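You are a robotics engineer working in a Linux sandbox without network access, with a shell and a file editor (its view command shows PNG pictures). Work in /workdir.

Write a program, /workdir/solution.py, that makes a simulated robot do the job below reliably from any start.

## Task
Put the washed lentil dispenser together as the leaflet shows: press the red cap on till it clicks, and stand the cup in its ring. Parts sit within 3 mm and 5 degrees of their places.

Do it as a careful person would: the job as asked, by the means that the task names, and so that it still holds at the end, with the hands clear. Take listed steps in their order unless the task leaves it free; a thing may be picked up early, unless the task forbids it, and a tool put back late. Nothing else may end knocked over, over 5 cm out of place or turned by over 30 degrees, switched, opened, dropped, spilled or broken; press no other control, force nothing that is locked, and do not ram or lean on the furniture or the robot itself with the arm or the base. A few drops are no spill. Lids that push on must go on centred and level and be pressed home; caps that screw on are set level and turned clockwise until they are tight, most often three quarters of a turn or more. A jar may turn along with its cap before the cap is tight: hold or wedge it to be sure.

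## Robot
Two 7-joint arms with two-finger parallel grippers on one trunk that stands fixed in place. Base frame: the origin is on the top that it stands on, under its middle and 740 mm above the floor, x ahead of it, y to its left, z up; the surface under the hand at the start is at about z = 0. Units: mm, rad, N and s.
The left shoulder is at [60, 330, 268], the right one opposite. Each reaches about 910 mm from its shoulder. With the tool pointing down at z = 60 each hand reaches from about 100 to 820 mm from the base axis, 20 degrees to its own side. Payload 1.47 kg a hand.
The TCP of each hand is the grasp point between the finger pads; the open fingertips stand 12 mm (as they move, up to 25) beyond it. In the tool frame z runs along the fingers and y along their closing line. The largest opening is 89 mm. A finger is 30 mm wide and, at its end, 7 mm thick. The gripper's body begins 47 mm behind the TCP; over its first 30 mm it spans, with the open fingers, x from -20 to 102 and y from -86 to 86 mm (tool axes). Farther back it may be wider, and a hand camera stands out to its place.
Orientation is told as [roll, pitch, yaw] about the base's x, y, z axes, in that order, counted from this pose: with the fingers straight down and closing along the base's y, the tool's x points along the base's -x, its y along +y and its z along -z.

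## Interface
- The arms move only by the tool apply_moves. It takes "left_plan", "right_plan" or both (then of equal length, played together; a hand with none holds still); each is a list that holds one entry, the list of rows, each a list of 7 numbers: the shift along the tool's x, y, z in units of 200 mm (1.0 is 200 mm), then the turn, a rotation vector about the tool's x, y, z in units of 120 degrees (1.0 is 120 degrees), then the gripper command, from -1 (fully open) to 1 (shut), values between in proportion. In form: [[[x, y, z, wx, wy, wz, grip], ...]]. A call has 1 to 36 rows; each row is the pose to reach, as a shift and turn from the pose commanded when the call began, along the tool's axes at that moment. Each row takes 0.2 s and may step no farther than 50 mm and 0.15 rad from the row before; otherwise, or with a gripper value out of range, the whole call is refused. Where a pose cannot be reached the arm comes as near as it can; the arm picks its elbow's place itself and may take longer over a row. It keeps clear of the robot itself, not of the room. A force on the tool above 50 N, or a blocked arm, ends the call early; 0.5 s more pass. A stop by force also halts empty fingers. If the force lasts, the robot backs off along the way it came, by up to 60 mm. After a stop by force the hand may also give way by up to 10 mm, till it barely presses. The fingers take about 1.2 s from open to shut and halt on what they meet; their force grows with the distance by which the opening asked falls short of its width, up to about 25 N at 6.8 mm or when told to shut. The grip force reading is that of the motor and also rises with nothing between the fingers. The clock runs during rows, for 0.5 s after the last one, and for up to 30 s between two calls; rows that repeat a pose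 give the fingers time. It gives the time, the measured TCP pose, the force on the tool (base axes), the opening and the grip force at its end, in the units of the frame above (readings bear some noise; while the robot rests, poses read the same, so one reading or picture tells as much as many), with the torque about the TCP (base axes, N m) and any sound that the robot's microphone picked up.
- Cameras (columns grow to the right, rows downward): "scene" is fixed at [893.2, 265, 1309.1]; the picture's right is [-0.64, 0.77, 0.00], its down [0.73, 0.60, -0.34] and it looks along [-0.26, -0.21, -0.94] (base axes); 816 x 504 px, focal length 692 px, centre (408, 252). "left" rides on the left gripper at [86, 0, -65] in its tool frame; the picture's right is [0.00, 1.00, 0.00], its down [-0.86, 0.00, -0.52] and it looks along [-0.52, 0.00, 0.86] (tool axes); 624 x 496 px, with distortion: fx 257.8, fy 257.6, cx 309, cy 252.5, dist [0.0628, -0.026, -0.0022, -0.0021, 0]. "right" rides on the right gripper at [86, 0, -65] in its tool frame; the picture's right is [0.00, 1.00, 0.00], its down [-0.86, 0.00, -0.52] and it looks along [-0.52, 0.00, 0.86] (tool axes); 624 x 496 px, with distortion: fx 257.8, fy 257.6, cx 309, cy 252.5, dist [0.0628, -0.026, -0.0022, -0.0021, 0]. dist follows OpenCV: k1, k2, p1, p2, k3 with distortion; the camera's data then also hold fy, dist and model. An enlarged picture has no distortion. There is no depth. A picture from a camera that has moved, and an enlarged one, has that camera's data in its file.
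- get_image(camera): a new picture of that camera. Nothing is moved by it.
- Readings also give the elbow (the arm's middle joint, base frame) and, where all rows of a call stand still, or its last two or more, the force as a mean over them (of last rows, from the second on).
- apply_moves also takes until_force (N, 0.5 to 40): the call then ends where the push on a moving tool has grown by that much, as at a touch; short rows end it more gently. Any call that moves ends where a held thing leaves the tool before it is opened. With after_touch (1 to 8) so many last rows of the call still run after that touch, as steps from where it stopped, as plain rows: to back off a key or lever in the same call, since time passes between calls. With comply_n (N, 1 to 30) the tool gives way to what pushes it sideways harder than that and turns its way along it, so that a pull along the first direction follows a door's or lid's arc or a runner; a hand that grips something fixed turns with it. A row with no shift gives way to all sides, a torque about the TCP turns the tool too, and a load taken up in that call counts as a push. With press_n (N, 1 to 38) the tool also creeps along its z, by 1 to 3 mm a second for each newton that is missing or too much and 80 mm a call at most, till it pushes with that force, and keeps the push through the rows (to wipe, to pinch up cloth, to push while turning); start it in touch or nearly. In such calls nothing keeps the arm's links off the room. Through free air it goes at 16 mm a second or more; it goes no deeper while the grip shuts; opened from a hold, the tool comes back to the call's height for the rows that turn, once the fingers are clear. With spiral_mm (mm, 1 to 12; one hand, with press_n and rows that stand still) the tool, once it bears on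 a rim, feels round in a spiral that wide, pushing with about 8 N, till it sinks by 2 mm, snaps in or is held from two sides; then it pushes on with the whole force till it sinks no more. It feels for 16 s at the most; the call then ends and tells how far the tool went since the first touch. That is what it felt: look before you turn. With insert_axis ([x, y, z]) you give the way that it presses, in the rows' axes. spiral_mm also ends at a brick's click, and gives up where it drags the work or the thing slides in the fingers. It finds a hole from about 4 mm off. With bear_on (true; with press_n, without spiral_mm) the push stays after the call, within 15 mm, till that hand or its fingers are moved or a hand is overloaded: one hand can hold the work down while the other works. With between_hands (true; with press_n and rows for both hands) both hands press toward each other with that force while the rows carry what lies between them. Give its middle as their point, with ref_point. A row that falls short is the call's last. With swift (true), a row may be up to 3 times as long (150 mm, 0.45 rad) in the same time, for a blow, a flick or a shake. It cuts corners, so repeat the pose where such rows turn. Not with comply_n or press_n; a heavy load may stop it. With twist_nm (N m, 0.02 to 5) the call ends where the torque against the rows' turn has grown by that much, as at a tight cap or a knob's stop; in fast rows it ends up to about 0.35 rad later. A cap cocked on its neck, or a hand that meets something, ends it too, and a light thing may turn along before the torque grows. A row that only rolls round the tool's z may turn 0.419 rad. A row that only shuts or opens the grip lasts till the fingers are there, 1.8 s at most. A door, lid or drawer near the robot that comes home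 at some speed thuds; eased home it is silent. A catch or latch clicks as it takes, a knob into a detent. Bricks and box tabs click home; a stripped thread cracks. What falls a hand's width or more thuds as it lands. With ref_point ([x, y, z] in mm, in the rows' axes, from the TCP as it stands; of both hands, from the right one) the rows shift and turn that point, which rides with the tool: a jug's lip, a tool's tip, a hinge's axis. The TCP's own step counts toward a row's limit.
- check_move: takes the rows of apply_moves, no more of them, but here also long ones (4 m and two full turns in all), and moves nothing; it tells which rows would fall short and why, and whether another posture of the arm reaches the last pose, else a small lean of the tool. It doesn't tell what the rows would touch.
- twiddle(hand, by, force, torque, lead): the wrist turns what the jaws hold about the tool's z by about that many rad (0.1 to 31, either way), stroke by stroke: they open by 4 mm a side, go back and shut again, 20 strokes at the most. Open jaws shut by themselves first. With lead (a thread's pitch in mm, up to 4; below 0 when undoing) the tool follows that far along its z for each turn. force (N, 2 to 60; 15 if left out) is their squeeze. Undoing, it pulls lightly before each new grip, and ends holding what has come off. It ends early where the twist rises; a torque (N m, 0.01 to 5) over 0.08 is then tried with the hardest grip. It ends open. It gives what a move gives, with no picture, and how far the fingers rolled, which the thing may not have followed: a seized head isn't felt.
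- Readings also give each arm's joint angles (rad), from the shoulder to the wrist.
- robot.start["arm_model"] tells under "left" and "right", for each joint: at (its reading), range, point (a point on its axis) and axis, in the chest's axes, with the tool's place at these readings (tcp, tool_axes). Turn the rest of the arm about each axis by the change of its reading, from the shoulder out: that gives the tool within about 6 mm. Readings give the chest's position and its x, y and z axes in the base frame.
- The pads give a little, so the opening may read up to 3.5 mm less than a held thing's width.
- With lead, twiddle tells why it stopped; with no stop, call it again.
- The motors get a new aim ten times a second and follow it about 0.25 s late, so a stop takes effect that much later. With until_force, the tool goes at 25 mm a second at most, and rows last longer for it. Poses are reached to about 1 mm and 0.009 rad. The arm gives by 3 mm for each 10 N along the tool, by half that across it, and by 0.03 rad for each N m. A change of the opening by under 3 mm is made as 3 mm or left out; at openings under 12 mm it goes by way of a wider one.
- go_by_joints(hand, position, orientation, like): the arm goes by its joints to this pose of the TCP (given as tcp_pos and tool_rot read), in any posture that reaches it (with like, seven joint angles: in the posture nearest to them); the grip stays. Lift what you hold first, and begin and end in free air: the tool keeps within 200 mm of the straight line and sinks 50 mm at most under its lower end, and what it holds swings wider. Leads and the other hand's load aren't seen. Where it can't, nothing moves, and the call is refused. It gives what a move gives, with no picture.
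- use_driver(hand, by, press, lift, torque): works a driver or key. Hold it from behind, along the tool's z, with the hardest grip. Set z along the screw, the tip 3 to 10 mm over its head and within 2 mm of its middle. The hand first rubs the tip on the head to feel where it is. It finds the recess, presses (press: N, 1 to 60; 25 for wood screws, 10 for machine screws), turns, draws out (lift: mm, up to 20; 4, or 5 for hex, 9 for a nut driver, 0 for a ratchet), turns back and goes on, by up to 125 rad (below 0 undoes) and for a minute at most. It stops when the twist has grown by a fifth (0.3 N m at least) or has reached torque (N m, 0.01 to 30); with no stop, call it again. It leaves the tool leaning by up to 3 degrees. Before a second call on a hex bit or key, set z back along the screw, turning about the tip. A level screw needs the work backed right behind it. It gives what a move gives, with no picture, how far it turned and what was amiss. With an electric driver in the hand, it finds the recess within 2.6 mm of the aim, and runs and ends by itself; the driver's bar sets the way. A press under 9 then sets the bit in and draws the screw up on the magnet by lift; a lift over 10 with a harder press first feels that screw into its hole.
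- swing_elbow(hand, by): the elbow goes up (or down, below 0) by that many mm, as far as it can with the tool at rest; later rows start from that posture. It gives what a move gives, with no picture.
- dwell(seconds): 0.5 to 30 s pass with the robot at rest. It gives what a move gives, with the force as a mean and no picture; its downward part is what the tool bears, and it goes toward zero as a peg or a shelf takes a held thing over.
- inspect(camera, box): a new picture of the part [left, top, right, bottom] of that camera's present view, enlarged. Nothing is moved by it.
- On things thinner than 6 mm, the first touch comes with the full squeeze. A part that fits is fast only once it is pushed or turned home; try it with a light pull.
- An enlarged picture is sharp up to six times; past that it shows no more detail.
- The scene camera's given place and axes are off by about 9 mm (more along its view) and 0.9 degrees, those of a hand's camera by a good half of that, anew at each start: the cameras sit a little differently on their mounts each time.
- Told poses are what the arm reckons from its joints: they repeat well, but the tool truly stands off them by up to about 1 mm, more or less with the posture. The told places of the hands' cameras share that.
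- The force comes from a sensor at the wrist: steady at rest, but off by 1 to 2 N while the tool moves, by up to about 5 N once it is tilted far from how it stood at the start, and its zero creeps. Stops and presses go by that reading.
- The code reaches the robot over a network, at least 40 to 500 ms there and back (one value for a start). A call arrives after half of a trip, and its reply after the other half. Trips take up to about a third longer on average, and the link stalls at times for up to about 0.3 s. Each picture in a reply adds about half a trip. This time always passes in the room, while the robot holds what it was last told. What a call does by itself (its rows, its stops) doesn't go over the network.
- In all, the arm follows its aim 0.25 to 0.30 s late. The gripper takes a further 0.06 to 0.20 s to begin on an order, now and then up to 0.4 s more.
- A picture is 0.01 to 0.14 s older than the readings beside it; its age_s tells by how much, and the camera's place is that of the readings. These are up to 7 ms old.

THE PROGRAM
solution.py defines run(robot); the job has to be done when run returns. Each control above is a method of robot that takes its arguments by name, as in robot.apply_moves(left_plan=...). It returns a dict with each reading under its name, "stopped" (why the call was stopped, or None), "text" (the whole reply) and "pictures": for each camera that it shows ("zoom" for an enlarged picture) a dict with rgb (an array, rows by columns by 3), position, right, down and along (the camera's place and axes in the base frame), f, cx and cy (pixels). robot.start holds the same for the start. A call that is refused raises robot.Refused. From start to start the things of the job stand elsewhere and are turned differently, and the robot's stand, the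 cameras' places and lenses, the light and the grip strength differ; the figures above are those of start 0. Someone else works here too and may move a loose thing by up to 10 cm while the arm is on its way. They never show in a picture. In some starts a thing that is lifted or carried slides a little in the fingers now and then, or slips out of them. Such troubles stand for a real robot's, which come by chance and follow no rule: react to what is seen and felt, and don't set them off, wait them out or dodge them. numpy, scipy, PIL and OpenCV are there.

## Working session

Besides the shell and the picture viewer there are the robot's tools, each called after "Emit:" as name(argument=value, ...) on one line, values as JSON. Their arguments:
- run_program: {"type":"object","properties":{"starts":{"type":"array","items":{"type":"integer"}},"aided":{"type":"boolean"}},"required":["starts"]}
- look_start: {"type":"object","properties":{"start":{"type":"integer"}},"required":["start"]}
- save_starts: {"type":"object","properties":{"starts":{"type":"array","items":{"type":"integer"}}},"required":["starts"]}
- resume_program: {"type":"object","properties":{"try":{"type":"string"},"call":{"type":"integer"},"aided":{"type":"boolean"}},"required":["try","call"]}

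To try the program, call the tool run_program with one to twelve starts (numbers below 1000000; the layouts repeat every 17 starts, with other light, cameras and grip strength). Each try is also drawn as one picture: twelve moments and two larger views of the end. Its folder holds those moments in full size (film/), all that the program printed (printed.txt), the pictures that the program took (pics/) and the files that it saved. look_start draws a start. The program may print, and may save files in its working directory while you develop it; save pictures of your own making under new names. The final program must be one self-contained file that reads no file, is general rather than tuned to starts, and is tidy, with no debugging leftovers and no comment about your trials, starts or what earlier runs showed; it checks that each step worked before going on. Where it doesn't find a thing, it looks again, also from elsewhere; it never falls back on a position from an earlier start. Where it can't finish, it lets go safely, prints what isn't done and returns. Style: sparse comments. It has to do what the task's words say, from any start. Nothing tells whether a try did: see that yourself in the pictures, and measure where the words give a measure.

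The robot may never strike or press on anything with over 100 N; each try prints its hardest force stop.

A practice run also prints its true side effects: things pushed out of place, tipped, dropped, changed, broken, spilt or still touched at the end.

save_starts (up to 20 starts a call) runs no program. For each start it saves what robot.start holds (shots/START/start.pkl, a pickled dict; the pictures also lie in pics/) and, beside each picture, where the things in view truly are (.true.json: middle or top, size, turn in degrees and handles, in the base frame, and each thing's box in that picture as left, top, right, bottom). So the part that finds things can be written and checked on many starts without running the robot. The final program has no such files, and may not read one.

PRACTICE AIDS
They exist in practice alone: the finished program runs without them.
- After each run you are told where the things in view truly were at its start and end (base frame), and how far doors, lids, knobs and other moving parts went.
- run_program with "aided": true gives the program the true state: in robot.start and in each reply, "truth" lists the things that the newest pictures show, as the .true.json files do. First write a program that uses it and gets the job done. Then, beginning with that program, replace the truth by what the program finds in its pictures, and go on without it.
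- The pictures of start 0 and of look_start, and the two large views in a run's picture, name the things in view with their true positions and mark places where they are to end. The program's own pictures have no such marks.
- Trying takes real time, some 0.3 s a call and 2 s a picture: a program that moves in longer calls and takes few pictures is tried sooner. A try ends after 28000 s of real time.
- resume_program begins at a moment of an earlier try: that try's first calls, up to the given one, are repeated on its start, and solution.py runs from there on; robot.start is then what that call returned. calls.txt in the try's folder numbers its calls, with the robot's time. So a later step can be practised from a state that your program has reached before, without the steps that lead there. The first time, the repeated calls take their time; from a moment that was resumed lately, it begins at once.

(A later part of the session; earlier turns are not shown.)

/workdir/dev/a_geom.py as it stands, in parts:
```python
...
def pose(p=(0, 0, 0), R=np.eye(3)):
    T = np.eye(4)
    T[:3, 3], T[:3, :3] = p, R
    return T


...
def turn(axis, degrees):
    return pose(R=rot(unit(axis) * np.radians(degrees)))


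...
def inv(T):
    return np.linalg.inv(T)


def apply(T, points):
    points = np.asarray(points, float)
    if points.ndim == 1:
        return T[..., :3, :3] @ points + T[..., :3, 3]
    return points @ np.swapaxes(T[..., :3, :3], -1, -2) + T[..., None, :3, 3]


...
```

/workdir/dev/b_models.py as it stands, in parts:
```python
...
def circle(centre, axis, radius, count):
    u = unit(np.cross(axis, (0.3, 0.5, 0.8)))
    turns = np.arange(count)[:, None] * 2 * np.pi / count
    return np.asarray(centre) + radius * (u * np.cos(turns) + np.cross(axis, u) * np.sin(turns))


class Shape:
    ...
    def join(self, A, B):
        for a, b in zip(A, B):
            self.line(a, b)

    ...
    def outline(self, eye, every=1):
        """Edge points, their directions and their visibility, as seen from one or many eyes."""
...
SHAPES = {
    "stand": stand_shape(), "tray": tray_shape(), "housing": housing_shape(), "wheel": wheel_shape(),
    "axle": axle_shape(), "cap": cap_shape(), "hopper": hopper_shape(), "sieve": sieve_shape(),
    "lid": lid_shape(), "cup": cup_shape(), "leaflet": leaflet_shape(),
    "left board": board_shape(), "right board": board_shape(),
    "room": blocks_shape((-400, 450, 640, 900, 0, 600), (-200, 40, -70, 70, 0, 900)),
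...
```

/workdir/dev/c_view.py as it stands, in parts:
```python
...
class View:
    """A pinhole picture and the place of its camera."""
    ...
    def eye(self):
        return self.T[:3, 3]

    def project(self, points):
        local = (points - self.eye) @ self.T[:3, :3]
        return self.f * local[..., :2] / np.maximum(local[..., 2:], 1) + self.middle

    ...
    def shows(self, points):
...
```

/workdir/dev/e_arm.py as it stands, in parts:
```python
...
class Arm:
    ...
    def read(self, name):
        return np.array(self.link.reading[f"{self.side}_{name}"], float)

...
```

Emit:
run_program(starts=[1,3,4,5,7,8,9,10,11,12,13,16], aided=true)

```text
start 1: the program ran to its end; ended at 67 s after 69 calls; force stops 0; side effects: none; picture: runs/010_start1/film.png
truly, at the start (base frame, mm): dispenser stand middle [453.0, 51.0, 52.0], turned -31.0 degrees; drip tray middle [607.0, -340.0, 20.0], turned 40.0 degrees; wheel housing middle [455.0, 240.0, 49.0], turned 90.0 degrees; paddle wheel middle [456.0, 340.0, 39.0], turned 0.0 degrees; knob axle middle [540.0, 318.0, 28.0], turned 93.0 degrees; lentil hopper middle [388.0, -339.0, 55.0], turned 18.0 degrees; stone sieve middle [631.0, -114.0, 20.0], turned 101.0 degrees; hopper lid middle [647.0, 83.0, 15.0], turned -140.0 degrees; portion cup middle [491.0, 500.0, 25.0], turned -15.0 degrees; axle cap middle [584.0, 231.0, 20.0], turned -179.0 degrees; hopper board middle [504.0, -231.0, 5.0], turned 97.0 degrees; dispenser leaflet middle [209.0, 18.0, 133.0], turned 85.0 degrees; wheel board middle [525.0, 320.0, 20.0], turned 90.0 degrees
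truly, at the end (base frame, mm): dispenser stand middle [453.0, 51.0, 52.0], turned -31.0 degrees; drip tray middle [607.0, -340.0, 20.0], turned 40.0 degrees; wheel housing middle [455.0, 240.0, 49.0], turned 90.0 degrees; paddle wheel middle [456.0, 340.0, 39.0], turned 0.0 degrees; knob axle middle [540.0, 318.0, 28.0], turned 93.0 degrees; lentil hopper middle [388.0, -339.0, 55.0], turned 18.0 degrees; stone sieve middle [631.0, -114.0, 20.0], turned 101.0 degrees; hopper lid middle [647.0, 83.0, 15.0], turned -140.0 degrees; portion cup middle [491.0, 500.0, 25.0], turned -15.0 degrees; axle cap middle [584.0, 231.0, 20.0], turned -179.0 degrees; teal t-shirt middle [287.0, -554.0, 40.0], its own corners (two of the hem, then the upper outer ends) [[226.0, -580.0, 5.0], [277.0, -533.0, 5.0], [394.0, -566.0, 5.0], [311.0, -594.0, 5.0]], the middle of its top edge [303.0, -573.0, 83.0], 17% lying open; clothes basket middle [305.0, -542.0, 45.0], turned 90.0 degrees; wheel board middle [525.0, 320.0, 20.0], turned 90.0 degrees; hopper board middle [504.0, -231.0, 5.0], turned 97.0 degrees
done 67.5 92.0968565940857

start 3: the program ran to its end; ended at 69 s after 66 calls; force stops 0; side effects: none; picture: runs/010_start3/film.png
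truly, at the start (base frame, mm): dispenser stand middle [515.0, -96.0, 52.0], turned -180.0 degrees; drip tray middle [607.0, -402.0, 20.0], turned -43.0 degrees; wheel housing middle [456.0, 132.0, 49.0], turned 88.0 degrees; paddle wheel middle [460.0, 231.0, 39.0], turned -2.0 degrees; knob axle middle [544.0, 206.0, 28.0], turned 90.0 degrees; lentil hopper middle [421.0, -444.0, 55.0], turned 167.0 degrees; stone sieve middle [402.0, -280.0, 20.0], turned -157.0 degrees; hopper lid middle [673.0, -218.0, 24.0], turned -102.0 degrees; portion cup middle [479.0, 386.0, 17.0], turned -167.0 degrees; axle cap middle [585.0, 118.0, 20.0], turned 178.0 degrees; dispenser leaflet middle [195.0, -35.0, 133.0], turned 87.0 degrees; wheel board middle [529.0, 209.0, 20.0], turned 88.0 degrees
truly, at the end (base frame, mm): dispenser stand middle [515.0, -96.0, 52.0], turned -180.0 degrees; drip tray middle [607.0, -402.0, 20.0], turned -43.0 degrees; wheel housing middle [456.0, 132.0, 49.0], turned 88.0 degrees; paddle wheel middle [460.0, 231.0, 39.0], turned -2.0 degrees; knob axle middle [544.0, 206.0, 28.0], turned 90.0 degrees; lentil hopper middle [421.0, -444.0, 55.0], turned 167.0 degrees; stone sieve middle [402.0, -280.0, 20.0], turned -157.0 degrees; hopper lid middle [673.0, -218.0, 24.0], turned -102.0 degrees; portion cup middle [479.0, 386.0, 17.0], turned -167.0 degrees; axle cap middle [585.0, 118.0, 20.0], turned 178.0 degrees; hopper board middle [539.0, -356.0, 5.0], turned 92.0 degrees
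done 68.5 89.28423237800598

start 4: the program ran to its end; ended at 72 s after 69 calls; force stops 0; side effects: none; picture: runs/010_start4/film.png
truly, at the start (base frame, mm): dispenser stand middle [548.0, -44.0, 52.0], turned 66.0 degrees; drip tray middle [555.0, -513.0, 19.0], turned -46.0 degrees; wheel housing middle [463.0, 149.0, 49.0], turned 89.0 degrees; paddle wheel middle [465.0, 249.0, 39.0], turned -1.0 degrees; knob axle middle [549.0, 225.0, 28.0], turned 92.0 degrees; lentil hopper middle [392.0, -452.0, 53.0], turned -76.0 degrees; stone sieve middle [428.0, -299.0, 20.0], turned -144.0 degrees; hopper lid middle [663.0, -252.0, 24.0], turned -87.0 degrees; portion cup middle [522.0, 352.0, 34.0], turned -109.0 degrees; axle cap middle [592.0, 138.0, 20.0], turned 180.0 degrees; dispenser leaflet middle [208.0, -33.0, 133.0], turned 93.0 degrees; wheel board middle [534.0, 228.0, 20.0], turned 89.0 degrees; hopper board middle [549.0, -373.0, 5.0], turned 90.0 degrees
truly, at the end (base frame, mm): dispenser stand middle [548.0, -44.0, 52.0], turned 66.0 degrees; drip tray middle [555.0, -513.0, 19.0], turned -46.0 degrees; wheel housing middle [463.0, 149.0, 49.0], turned 89.0 degrees; paddle wheel middle [465.0, 249.0, 39.0], turned -1.0 degrees; knob axle middle [549.0, 225.0, 28.0], turned 92.0 degrees; lentil hopper middle [392.0, -452.0, 53.0], turned -76.0 degrees; stone sieve middle [428.0, -299.0, 20.0], turned -144.0 degrees; hopper lid middle [663.0, -252.0, 24.0], turned -87.0 degrees; portion cup middle [522.0, 352.0, 34.0], turned -109.0 degrees; axle cap middle [592.0, 138.0, 20.0], turned 180.0 degrees; hopper board middle [549.0, -373.0, 5.0], turned 90.0 degrees
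done 71.7 86.57533717155457

start 5: the program ran to its end; ended at 83 s after 67 calls; force stops 0; side effects: none; picture: runs/010_start5/film.png
truly, at the start (base frame, mm): dispenser stand middle [482.0, 11.0, 52.0], turned 87.0 degrees; drip tray middle [652.0, -218.0, 20.0], turned 18.0 degrees; wheel housing middle [448.0, 182.0, 49.0], turned 92.0 degrees; paddle wheel middle [445.0, 282.0, 39.0], turned 2.0 degrees; knob axle middle [530.0, 262.0, 28.0], turned 95.0 degrees; lentil hopper middle [373.0, -375.0, 53.0], turned 132.0 degrees; stone sieve middle [401.0, -143.0, 18.0], turned 149.0 degrees; hopper lid middle [654.0, -73.0, 15.0], turned -3.0 degrees; portion cup middle [456.0, 344.0, 34.0], turned 90.0 degrees; axle cap middle [578.0, 177.0, 20.0], turned -177.0 degrees; dispenser leaflet middle [183.0, -12.0, 133.0], turned 92.0 degrees; wheel board middle [515.0, 264.0, 20.0], turned 92.0 degrees; hopper board middle [528.0, -284.0, 5.0], turned 92.0 degrees
truly, at the end (base frame, mm): dispenser stand middle [482.0, 11.0, 52.0], turned 87.0 degrees; drip tray middle [652.0, -218.0, 20.0], turned 18.0 degrees; wheel housing middle [448.0, 182.0, 49.0], turned 92.0 degrees; paddle wheel middle [445.0, 282.0, 39.0], turned 2.0 degrees; knob axle middle [530.0, 262.0, 28.0], turned 95.0 degrees; lentil hopper middle [373.0, -375.0, 53.0], turned 132.0 degrees; stone sieve middle [401.0, -143.0, 18.0], turned 149.0 degrees; hopper lid middle [654.0, -73.0, 15.0], turned -3.0 degrees; portion cup middle [456.0, 344.0, 34.0], turned 90.0 degrees; axle cap middle [578.0, 177.0, 20.0], turned -177.0 degrees; teal t-shirt middle [287.0, -604.0, 40.0], its own corners (two of the hem, then the upper outer ends) [[226.0, -630.0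, 5.0], [277.0, -583.0, 5.0], [393.0, -616.0, 5.0], [311.0, -644.0, 5.0]], the middle of its top edge [302.0, -623.0, 83.0], 17% lying open; clothes basket middle [305.0, -592.0, 45.0], turned 90.0 degrees; wheel board middle [515.0, 264.0, 20.0], turned 92.0 degrees; hopper board middle [528.0, -284.0, 5.0], turned 92.0 degrees
done 82.7 97.69037628173828

start 7: the program ran to its end; ended at 68 s after 68 calls; force stops 0; side effects: none; picture: runs/010_start7/film.png
truly, at the start (base frame, mm): dispenser stand middle [512.0, -74.0, 52.0], turned -143.0 degrees; drip tray middle [579.0, -462.0, 20.0], turned -94.0 degrees; wheel housing middle [445.0, 130.0, 49.0], turned 91.0 degrees; paddle wheel middle [445.0, 230.0, 39.0], turned 1.0 degrees; knob axle middle [529.0, 209.0, 28.0], turned 92.0 degrees; lentil hopper middle [445.0, -417.0, 55.0], turned 7.0 degrees; stone sieve middle [402.0, -270.0, 19.0], turned -46.0 degrees; hopper lid middle [619.0, -335.0, 24.0], turned 100.0 degrees; portion cup middle [669.0, 366.0, 22.0], turned 168.0 degrees; axle cap middle [574.0, 123.0, 20.0], turned -179.0 degrees; dispenser leaflet middle [203.0, -44.0, 133.0], turned 90.0 degrees; wheel board middle [514.0, 211.0, 20.0], turned 91.0 degrees; hopper board middle [543.0, -366.0, 5.0], turned 89.0 degrees
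truly, at the end (base frame, mm): dispenser stand middle [512.0, -74.0, 52.0], turned -143.0 degrees; drip tray middle [579.0, -462.0, 20.0], turned -94.0 degrees; wheel housing middle [445.0, 130.0, 49.0], turned 91.0 degrees; paddle wheel middle [445.0, 230.0, 39.0], turned 1.0 degrees; knob axle middle [529.0, 209.0, 28.0], turned 92.0 degrees; lentil hopper middle [445.0, -417.0, 55.0], turned 7.0 degrees; stone sieve middle [402.0, -270.0, 19.0], turned -46.0 degrees; hopper lid middle [619.0, -335.0, 24.0], turned 100.0 degrees; portion cup middle [669.0, 366.0, 22.0], turned 168.0 degrees; axle cap middle [574.0, 123.0, 20.0], turned -179.0 degrees; hopper board middle [543.0, -366.0, 5.0], turned 89.0 degrees
done 68.0 83.95410895347595

start 8: the program ran to its end; ended at 90 s after 71 calls; force stops 0; side effects: none; picture: runs/010_start8/film.png
truly, at the start (base frame, mm): dispenser stand middle [542.0, 36.0, 52.0], turned 42.0 degrees; drip tray middle [626.0, -438.0, 17.0], turned 48.0 degrees; wheel housing middle [466.0, 237.0, 49.0], turned 98.0 degrees; paddle wheel middle [452.0, 336.0, 39.0], turned 8.0 degrees; knob axle middle [538.0, 326.0, 28.0], turned 101.0 degrees; lentil hopper middle [369.0, -361.0, 52.0], turned 18.0 degrees; stone sieve middle [428.0, -210.0, 20.0], turned 50.0 degrees; hopper lid middle [648.0, -284.0, 24.0], turned 144.0 degrees; portion cup middle [698.0, 301.0, 25.0], turned -53.0 degrees; axle cap middle [595.0, 247.0, 20.0], turned -171.0 degrees; wheel board middle [523.0, 326.0, 20.0], turned 98.0 degrees; dispenser leaflet middle [185.0, -27.0, 133.0], turned 93.0 degrees; hopper board middle [525.0, -263.0, 5.0], turned 86.0 degrees
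truly, at the end (base frame, mm): dispenser stand middle [542.0, 36.0, 52.0], turned 42.0 degrees; drip tray middle [626.0, -438.0, 17.0], turned 48.0 degrees; wheel housing middle [466.0, 237.0, 49.0], turned 98.0 degrees; paddle wheel middle [452.0, 336.0, 39.0], turned 8.0 degrees; knob axle middle [538.0, 326.0, 28.0], turned 101.0 degrees; lentil hopper middle [369.0, -361.0, 52.0], turned 18.0 degrees; stone sieve middle [428.0, -210.0, 20.0], turned 50.0 degrees; hopper lid middle [648.0, -284.0, 24.0], turned 144.0 degrees; portion cup middle [698.0, 301.0, 25.0], turned -53.0 degrees; axle cap middle [595.0, 247.0, 20.0], turned -171.0 degrees; teal t-shirt middle [287.0, -554.0, 40.0], its own corners (two of the hem, then the upper outer ends) [[226.0, -580.0, 5.0], [277.0, -533.0, 5.0], [394.0, -566.0, 5.0], [311.0, -594.0, 5.0]], the middle of its top edge [303.0, -573.0, 83.0], 17% lying open; clothes basket middle [305.0, -542.0, 45.0], turned 90.0 degrees; wheel board middle [523.0, 326.0, 20.0], turned 98.0 degrees; hopper board middle [525.0, -263.0, 5.0], turned 86.0 degrees
done 89.9 102.91868305206299

start 9: the program ran to its end; ended at 78 s after 67 calls; force stops 0; side effects: none; picture: runs/010_start9/film.png
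truly, at the start (base frame, mm): dispenser stand middle [464.0, -79.0, 52.0], turned 97.0 degrees; drip tray middle [631.0, -357.0, 20.0], turned 19.0 degrees; wheel housing middle [464.0, 138.0, 49.0], turned 6.0 degrees; paddle wheel middle [448.0, 242.0, 39.0], turned 2.0 degrees; knob axle middle [533.0, 224.0, 28.0], turned 95.0 degrees; lentil hopper middle [596.0, -508.0, 51.0], turned 75.0 degrees; stone sieve middle [464.0, -356.0, 20.0], turned 119.0 degrees; hopper lid middle [652.0, -188.0, 23.0], turned 103.0 degrees; portion cup middle [658.0, 9.0, 25.0], turned -2.0 degrees; axle cap middle [581.0, 139.0, 20.0], turned -177.0 degrees; dispenser leaflet middle [193.0, -38.0, 133.0], turned 93.0 degrees; wheel board middle [518.0, 225.0, 20.0], turned 92.0 degrees; hopper board middle [539.0, -348.0, 5.0], turned 103.0 degrees
truly, at the end (base frame, mm): dispenser stand middle [464.0, -79.0, 52.0], turned 97.0 degrees; drip tray middle [631.0, -357.0, 20.0], turned 19.0 degrees; wheel housing middle [464.0, 138.0, 49.0], turned 6.0 degrees; paddle wheel middle [448.0, 242.0, 39.0], turned 2.0 degrees; knob axle middle [533.0, 224.0, 28.0], turned 95.0 degrees; lentil hopper middle [596.0, -508.0, 51.0], turned 75.0 degrees; stone sieve middle [464.0, -356.0, 20.0], turned 119.0 degrees; hopper lid middle [652.0, -188.0, 23.0], turned 103.0 degrees; portion cup middle [658.0, 9.0, 25.0], turned -2.0 degrees; axle cap middle [581.0, 139.0, 20.0], turned -177.0 degrees; hopper board middle [539.0, -348.0, 5.0], turned 103.0 degrees
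done 77.9 95.86652731895447

start 10: the program ran to its end; ended at 77 s after 68 calls; force stops 0; side effects: none; picture: runs/010_start10/film.png
truly, at the start (base frame, mm): dispenser stand middle [471.0, 48.0, 52.0], turned 19.0 degrees; drip tray middle [653.0, -345.0, 20.0], turned -162.0 degrees; wheel housing middle [455.0, 240.0, 49.0], turned 90.0 degrees; paddle wheel middle [456.0, 340.0, 39.0], turned 0.0 degrees; knob axle middle [540.0, 318.0, 28.0], turned 92.0 degrees; lentil hopper middle [368.0, -327.0, 52.0], turned 24.0 degrees; stone sieve middle [569.0, -185.0, 20.0], turned 163.0 degrees; hopper lid middle [637.0, -25.0, 15.0], turned 167.0 degrees; portion cup middle [663.0, 139.0, 24.0], turned 7.0 degrees; axle cap middle [584.0, 231.0, 20.0], turned -179.0 degrees; dispenser leaflet middle [194.0, -13.0, 133.0], turned 90.0 degrees; wheel board middle [525.0, 320.0, 20.0], turned 90.0 degrees; hopper board middle [532.0, -260.0, 5.0], turned 93.0 degrees
truly, at the end (base frame, mm): dispenser stand middle [471.0, 48.0, 52.0], turned 19.0 degrees; drip tray middle [653.0, -345.0, 20.0], turned -162.0 degrees; wheel housing middle [455.0, 240.0, 49.0], turned 90.0 degrees; paddle wheel middle [456.0, 340.0, 39.0], turned 0.0 degrees; knob axle middle [540.0, 318.0, 28.0], turned 92.0 degrees; lentil hopper middle [368.0, -327.0, 52.0], turned 24.0 degrees; stone sieve middle [569.0, -185.0, 20.0], turned 163.0 degrees; hopper lid middle [637.0, -25.0, 15.0], turned 167.0 degrees; portion cup middle [663.0, 139.0, 24.0], turned 7.0 degrees; axle cap middle [584.0, 231.0, 20.0], turned -179.0 degrees; teal t-shirt middle [287.0, -554.0, 40.0], its own corners (two of the hem, then the upper outer ends) [[226.0, -580.0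, 5.0], [277.0, -533.0, 5.0], [394.0, -566.0, 5.0], [311.0, -594.0, 5.0]], the middle of its top edge [303.0, -573.0, 83.0], 17% lying open; clothes basket middle [305.0, -542.0, 45.0], turned 90.0 degrees; wheel board middle [525.0, 320.0, 20.0], turned 90.0 degrees; hopper board middle [532.0, -260.0, 5.0], turned 93.0 degrees
done 76.9 92.4749813079834

start 11: the program ran to its end; ended at 67 s after 69 calls; force stops 0; side effects: none; picture: runs/010_start11/film.png
truly, at the start (base frame, mm): dispenser stand middle [461.0, -77.0, 52.0], turned -144.0 degrees; drip tray middle [606.0, -497.0, 20.0], turned 46.0 degrees; wheel housing middle [449.0, 167.0, 49.0], turned -145.0 degrees; paddle wheel middle [459.0, 248.0, 39.0], turned -3.0 degrees; knob axle middle [542.0, 222.0, 28.0], turned 88.0 degrees; lentil hopper middle [367.0, -323.0, 53.0], turned 19.0 degrees; stone sieve middle [651.0, -326.0, 20.0], turned 57.0 degrees; hopper lid middle [661.0, -136.0, 15.0], turned -55.0 degrees; portion cup middle [666.0, 308.0, 36.0], turned -125.0 degrees; axle cap middle [582.0, 134.0, 20.0], turned 178.0 degrees; wheel board middle [527.0, 225.0, 20.0], turned 87.0 degrees; dispenser leaflet middle [182.0, -42.0, 133.0], turned 84.0 degrees; hopper board middle [525.0, -360.0, 5.0], turned 90.0 degrees
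truly, at the end (base frame, mm): dispenser stand middle [461.0, -77.0, 52.0], turned -144.0 degrees; drip tray middle [606.0, -497.0, 20.0], turned 46.0 degrees; wheel housing middle [449.0, 167.0, 49.0], turned -145.0 degrees; paddle wheel middle [459.0, 248.0, 39.0], turned -3.0 degrees; knob axle middle [542.0, 222.0, 28.0], turned 88.0 degrees; lentil hopper middle [367.0, -323.0, 53.0], turned 19.0 degrees; stone sieve middle [651.0, -326.0, 20.0], turned 57.0 degrees; hopper lid middle [661.0, -136.0, 15.0], turned -55.0 degrees; portion cup middle [666.0, 308.0, 36.0], turned -125.0 degrees; axle cap middle [582.0, 134.0, 20.0], turned 178.0 degrees; hopper board middle [525.0, -360.0, 5.0], turned 90.0 degrees
done 67.1 89.23575639724731

start 12: the program ran to its end; ended at 90 s after 71 calls; force stops 0; side effects: none; picture: runs/010_start12/film.png
truly, at the start (base frame, mm): dispenser stand middle [529.0, -8.0, 52.0], turned 57.0 degrees; drip tray middle [637.0, -395.0, 20.0], turned -58.0 degrees; wheel housing middle [450.0, 189.0, 49.0], turned 90.0 degrees; paddle wheel middle [451.0, 289.0, 39.0], turned 0.0 degrees; knob axle middle [535.0, 266.0, 28.0], turned 93.0 degrees; lentil hopper middle [452.0, -410.0, 55.0], turned -19.0 degrees; stone sieve middle [395.0, -239.0, 20.0], turned -138.0 degrees; hopper lid middle [566.0, -204.0, 24.0], turned -50.0 degrees; portion cup middle [544.0, 463.0, 25.0], turned 83.0 degrees; axle cap middle [579.0, 179.0, 20.0], turned -180.0 degrees; wheel board middle [520.0, 268.0, 20.0], turned 90.0 degrees; hopper board middle [508.0, -308.0, 5.0], turned 86.0 degrees; dispenser leaflet middle [185.0, -50.0, 133.0], turned 95.0 degrees
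truly, at the end (base frame, mm): dispenser stand middle [529.0, -8.0, 52.0], turned 57.0 degrees; drip tray middle [637.0, -395.0, 20.0], turned -58.0 degrees; wheel housing middle [450.0, 189.0, 49.0], turned 90.0 degrees; paddle wheel middle [451.0, 289.0, 39.0], turned 0.0 degrees; knob axle middle [535.0, 266.0, 28.0], turned 93.0 degrees; lentil hopper middle [452.0, -410.0, 55.0], turned -19.0 degrees; stone sieve middle [395.0, -239.0, 20.0], turned -138.0 degrees; hopper lid middle [566.0, -204.0, 24.0], turned -50.0 degrees; portion cup middle [544.0, 463.0, 25.0], turned 83.0 degrees; axle cap middle [579.0, 179.0, 20.0], turned -180.0 degrees; teal t-shirt middle [287.0, -604.0, 40.0], its own corners (two of the hem, then the upper outer ends) [[226.0, -630.0, 5.0], [277.0, -583.0, 5.0], [394.0, -616.0, 5.0], [311.0, -644.0, 5.0]], the middle of its top edge [303.0, -623.0, 83.0], 17% lying open; clothes basket middle [305.0, -592.0, 45.0], turned 90.0 degrees; hopper board middle [508.0, -308.0, 5.0], turned 86.0 degrees; wheel board middle [520.0, 268.0, 20.0], turned 90.0 degrees
done 90.0 100.036208152771

start 13: the program ran to its end; ended at 95 s after 69 calls; force stops 0; side effects: none; picture: runs/010_start13/film.png
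truly, at the start (base frame, mm): dispenser stand middle [439.0, 47.0, 52.0], turned -160.0 degrees; drip tray middle [628.0, -20.0, 11.0], turned -118.0 degrees; wheel housing middle [462.0, 232.0, 49.0], turned 93.0 degrees; paddle wheel middle [457.0, 332.0, 39.0], turned 3.0 degrees; knob axle middle [543.0, 314.0, 28.0], turned 93.0 degrees; lentil hopper middle [468.0, -362.0, 55.0], turned 11.0 degrees; stone sieve middle [403.0, -214.0, 20.0], turned 91.0 degrees; hopper lid middle [602.0, -292.0, 24.0], turned -68.0 degrees; portion cup middle [650.0, 347.0, 34.0], turned -114.0 degrees; axle cap middle [591.0, 229.0, 20.0], turned -177.0 degrees; dispenser leaflet middle [205.0, -23.0, 133.0], turned 88.0 degrees; wheel board middle [528.0, 315.0, 20.0], turned 93.0 degrees; hopper board middle [525.0, -260.0, 5.0], turned 90.0 degrees
truly, at the end (base frame, mm): dispenser stand middle [439.0, 47.0, 52.0], turned -160.0 degrees; drip tray middle [628.0, -20.0, 11.0], turned -118.0 degrees; wheel housing middle [462.0, 232.0, 49.0], turned 93.0 degrees; paddle wheel middle [457.0, 332.0, 39.0], turned 3.0 degrees; knob axle middle [543.0, 314.0, 28.0], turned 93.0 degrees; lentil hopper middle [468.0, -362.0, 55.0], turned 11.0 degrees; stone sieve middle [403.0, -214.0, 20.0], turned 91.0 degrees; hopper lid middle [602.0, -292.0, 24.0], turned -68.0 degrees; portion cup middle [650.0, 347.0, 34.0], turned -114.0 degrees; axle cap middle [591.0, 229.0, 20.0], turned -177.0 degrees; teal t-shirt middle [287.0, -554.0, 40.0], its own corners (two of the hem, then the upper outer ends) [[226.0, -580.0, 5.0], [277.0, -533.0, 5.0], [394.0, -566.0, 5.0], [311.0, -594.0, 5.0]], the middle of its top edge [303.0, -573.0, 83.0], 17% lying open; clothes basket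 middle [305.0, -542.0, 45.0], turned 90.0 degrees; wheel board middle [528.0, 315.0, 20.0], turned 93.0 degrees; hopper board middle [525.0, -260.0, 5.0], turned 90.0 degrees
done 95.0 106.94376850128174

start 16: the program ran to its end; ended at 84 s after 70 calls; force stops 0; side effects: none; picture: runs/010_start16/film.png
truly, at the start (base frame, mm): dispenser stand middle [464.0, 12.0, 52.0], turned -158.0 degrees; drip tray middle [555.0, -421.0, 19.0], turned -174.0 degrees; wheel housing middle [455.0, 240.0, 49.0], turned 90.0 degrees; paddle wheel middle [456.0, 340.0, 39.0], turned 0.0 degrees; knob axle middle [540.0, 318.0, 28.0], turned 94.0 degrees; lentil hopper middle [438.0, -316.0, 55.0], turned -16.0 degrees; stone sieve middle [446.0, -205.0, 20.0], turned 90.0 degrees; hopper lid middle [639.0, -160.0, 24.0], turned 76.0 degrees; portion cup middle [438.0, 444.0, 34.0], turned -113.0 degrees; axle cap middle [584.0, 231.0, 20.0], turned -179.0 degrees; dispenser leaflet middle [192.0, -26.0, 133.0], turned 87.0 degrees; wheel board middle [525.0, 320.0, 20.0], turned 90.0 degrees; hopper board middle [521.0, -274.0, 5.0], turned 90.0 degrees
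truly, at the end (base frame, mm): dispenser stand middle [464.0, 12.0, 52.0], turned -158.0 degrees; drip tray middle [555.0, -421.0, 19.0], turned -174.0 degrees; wheel housing middle [455.0, 240.0, 49.0], turned 90.0 degrees; paddle wheel middle [456.0, 340.0, 39.0], turned 0.0 degrees; knob axle middle [540.0, 318.0, 28.0], turned 94.0 degrees; lentil hopper middle [438.0, -316.0, 55.0], turned -16.0 degrees; stone sieve middle [446.0, -205.0, 20.0], turned 90.0 degrees; hopper lid middle [639.0, -160.0, 24.0], turned 76.0 degrees; portion cup middle [438.0, 444.0, 34.0], turned -113.0 degrees; axle cap middle [584.0, 231.0, 20.0], turned -179.0 degrees; teal t-shirt middle [287.0, -554.0, 40.0], its own corners (two of the hem, then the upper outer ends) [[226.0, -580.0, 5.0], [277.0, -533.0, 5.0], [394.0, -566.0, 5.0], [311.0, -594.0, 5.0]], the middle of its top edge [303.0, -573.0, 83.0], 17% lying open; clothes basket middle [305.0, -542.0, 45.0], turned 90.0 degrees; wheel board middle [525.0, 320.0, 20.0], turned 90.0 degrees; hopper board middle [521.0, -274.0, 5.0], turned 90.0 degrees
done 83.9 99.7692801952362
```

```bash
ls /workdir/runs/*/data.pkl
```

```text
/workdir/runs/009_start0/data.pkl
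/workdir/runs/010_start1/data.pkl
/workdir/runs/010_start10/data.pkl
/workdir/runs/010_start11/data.pkl
/workdir/runs/010_start12/data.pkl
/workdir/runs/010_start13/data.pkl
/workdir/runs/010_start16/data.pkl
/workdir/runs/010_start3/data.pkl
/workdir/runs/010_start4/data.pkl
/workdir/runs/010_start5/data.pkl
/workdir/runs/010_start7/data.pkl
/workdir/runs/010_start8/data.pkl
/workdir/runs/010_start9/data.pkl
```

```bash
cd /workdir/dev; cat > data.py <<'E'
import pickle,glob,re,time,sys,json,os
exec(''.join(open('/workdir/dev/'+f).read() for f in('a_geom.py','b_models.py','c_view.py','c_vision.py','d_kin.py','e_arm.py') if os.path.exists('/workdir/dev/'+f)))
np.set_printoptions(suppress=True,precision=2,linewidth=170)
NAMES={'stand':'dispenser stand','tray':'drip tray','housing':'wheel housing','wheel':'paddle wheel','axle':'knob axle','cap':'axle cap','hopper':'lentil hopper','sieve':'stone sieve','lid':'hopper lid','cup':'portion cup','leaflet':'dispenser leaflet','left board':'wheel board','right board':'hopper board','basket':'clothes basket'}
RUNS={int(re.search(r'start(\d+)',f)[1]):f for f in glob.glob('/workdir/runs/009*/data.pkl')+glob.glob('/workdir/runs/010*/data.pkl')}
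def load(st):
    d=pickle.load(open(RUNS[st],'rb'));V={}
    for o in d['out']: V[o['side'],o['tag']]=View(o['pic'],np.eye(4),o['hand']);V[o['side'],o['tag']].pic=o['pic']
    return V,d['truth']
def true_pose(n,truth):
    t=truth[NAMES[n]];yaw=t['yaw']+{'wheel':90,'cap':-90}.get(n,0)
    return pose(t['centre'])@turn(Z,yaw)@pose(-SHAPES[n].centre)
def overlay(v,items,scale=1):
    im=np.ascontiguousarray((v.rgb[...,::-1]*255).astype(np.uint8))
    for n,T in items:
        P,D,ok=SHAPES[n].outline(apply(inv(T),v.eye));P=apply(T,P)
        for u in v.project(P[ok&v.shows(P)]): cv2.circle(im,tuple(int(q) for q in u*8),9,(255,0,255),-1,cv2.LINE_AA,3)
    return cv2.resize(im,None,fx=scale,fy=scale,interpolation=cv2.INTER_AREA)
def sheet(ims,cols,out='/workdir/view/m.png'):
    ims=list(ims)
    while len(ims)%cols: ims.append(ims[0]*0)
    cv2.imwrite(out,np.vstack([np.hstack(ims[i:i+cols]) for i in range(0,len(ims),cols)]))
E
cat > /tmp/a.py <<'E'
import sys;sys.path.insert(0,'/workdir/dev')
from data import *
st_={}
def add(n,px):
    c=np.log(px+0.02);f=np.c_[c[:,0]-c[:,1],c[:,2]-c[:,1],c[:,1]];st_.setdefault(n,[]).append(np.percentile(f,[20,50,80],axis=0))
for st in sorted(RUNS):
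    V,tr=load(st)
    for (side,tag),v in V.items():
        if not tag.startswith('wide'): continue
        add('table',v.rgb[100:400,100:500].reshape(-1,3)[::7])
        for n in NAMES:
            if n not in SHAPES or NAMES[n] not in tr: continue
            P=apply(true_pose(n,tr),SHAPES[n].fill);ok=v.shows(P)
            if ok.mean()>.9:
                u=v.project(P[ok]).round().astype(int);add(n,v.rgb[u[:,1],u[:,0]])
for n,a in st_.items():
    a=np.array(a);print('%-12s'%n,'median range',a[:,1].min(0),a[:,1].max(0),' p20',a[:,0].mean(0),'p80',a[:,2].mean(0))
E
python /tmp/a.py
```

```text
table        median range [-0.04 -0.45 -1.05] [ 0.23 -0.09 -0.28]  p20 [-0.02 -0.44 -1.01] p80 [ 0.22 -0.06 -0.48]
stand        median range [-0.47 -0.2  -1.21] [-0.01 -0.06 -0.58]  p20 [-0.42 -0.17 -1.2 ] p80 [-0.03 -0.1  -0.78]
tray         median range [-0.09 -0.11 -1.95] [ 0.13  0.03 -1.45]  p20 [-0.01 -0.15 -2.15] p80 [ 0.08 -0.03 -1.32]
hopper       median range [-0.1  -0.3  -0.93] [ 0.13 -0.02 -0.45]  p20 [-0.08 -0.27 -0.85] p80 [ 0.09 -0.06 -0.56]
sieve        median range [ 0.47 -1.13 -1.31] [ 0.71 -0.56 -0.66]  p20 [ 0.42 -1.06 -1.15] p80 [ 0.66 -0.54 -0.76]
lid          median range [-0.04 -0.15 -0.41] [ 0.14 -0.04 -0.07]  p20 [ 0.04 -0.12 -0.68] p80 [ 0.06 -0.08 -0.18]
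right board  median range [-0.11 -0.1  -0.77] [ 0.08  0.01 -0.47]  p20 [-0.04 -0.07 -0.86] p80 [ 0.01 -0.04 -0.52]
housing      median range [ 0.02 -0.27 -1.01] [ 0.14 -0.06 -0.26]  p20 [ 0.04 -0.19 -1.14] p80 [ 0.1  -0.11 -0.35]
wheel        median range [ 0.59 -1.25 -1.45] [ 0.8  -0.77 -0.63]  p20 [ 0.64 -1.12 -1.2 ] p80 [ 0.76 -0.76 -0.92]
axle         median range [-0.02 -0.12 -2.14] [ 0.13  0.   -1.21]  p20 [ 0.03 -0.1  -1.89] p80 [ 0.09 -0.05 -1.54]
cap          median range [ 0.65 -0.28 -1.98] [ 1.21 -0.13 -0.98]  p20 [ 0.9  -0.25 -1.7 ] p80 [ 1.19 -0.17 -1.39]
cup          median range [-0.58 -0.51 -3.13] [ 0.26  0.53 -0.8 ]  p20 [-0.45  0.22 -2.67] p80 [-0.18  0.48 -1.06]
left board   median range [-0.05 -0.14 -1.03] [ 0.04  0.   -0.34]  p20 [-0.02 -0.09 -1.  ] p80 [ 0.03 -0.06 -0.61]
```

```bash
cd /workdir/dev; cat > /tmp/a.py <<'E'
import sys;sys.path.insert(0,'/workdir/dev')
from data import *
ims=[]
for st in sorted(RUNS)[1:]:
    V,tr=load(st);v=V['right','wide0'];c=np.log(cv2.GaussianBlur(v.rgb,(0,0),1.5)+0.02);a,b=c[...,0]-c[...,1],c[...,2]-c[...,1];t=-.85*a-.52*b;t-=np.median(t)
    ims.append(cv2.resize(np.clip(100+t*1500,0,255).astype(np.uint8),None,fx=.5,fy=.5,interpolation=cv2.INTER_AREA))
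sheet(ims,4)
E
rm -f ../view/m.png; python /tmp/a.py
```

```text
(no output)
```

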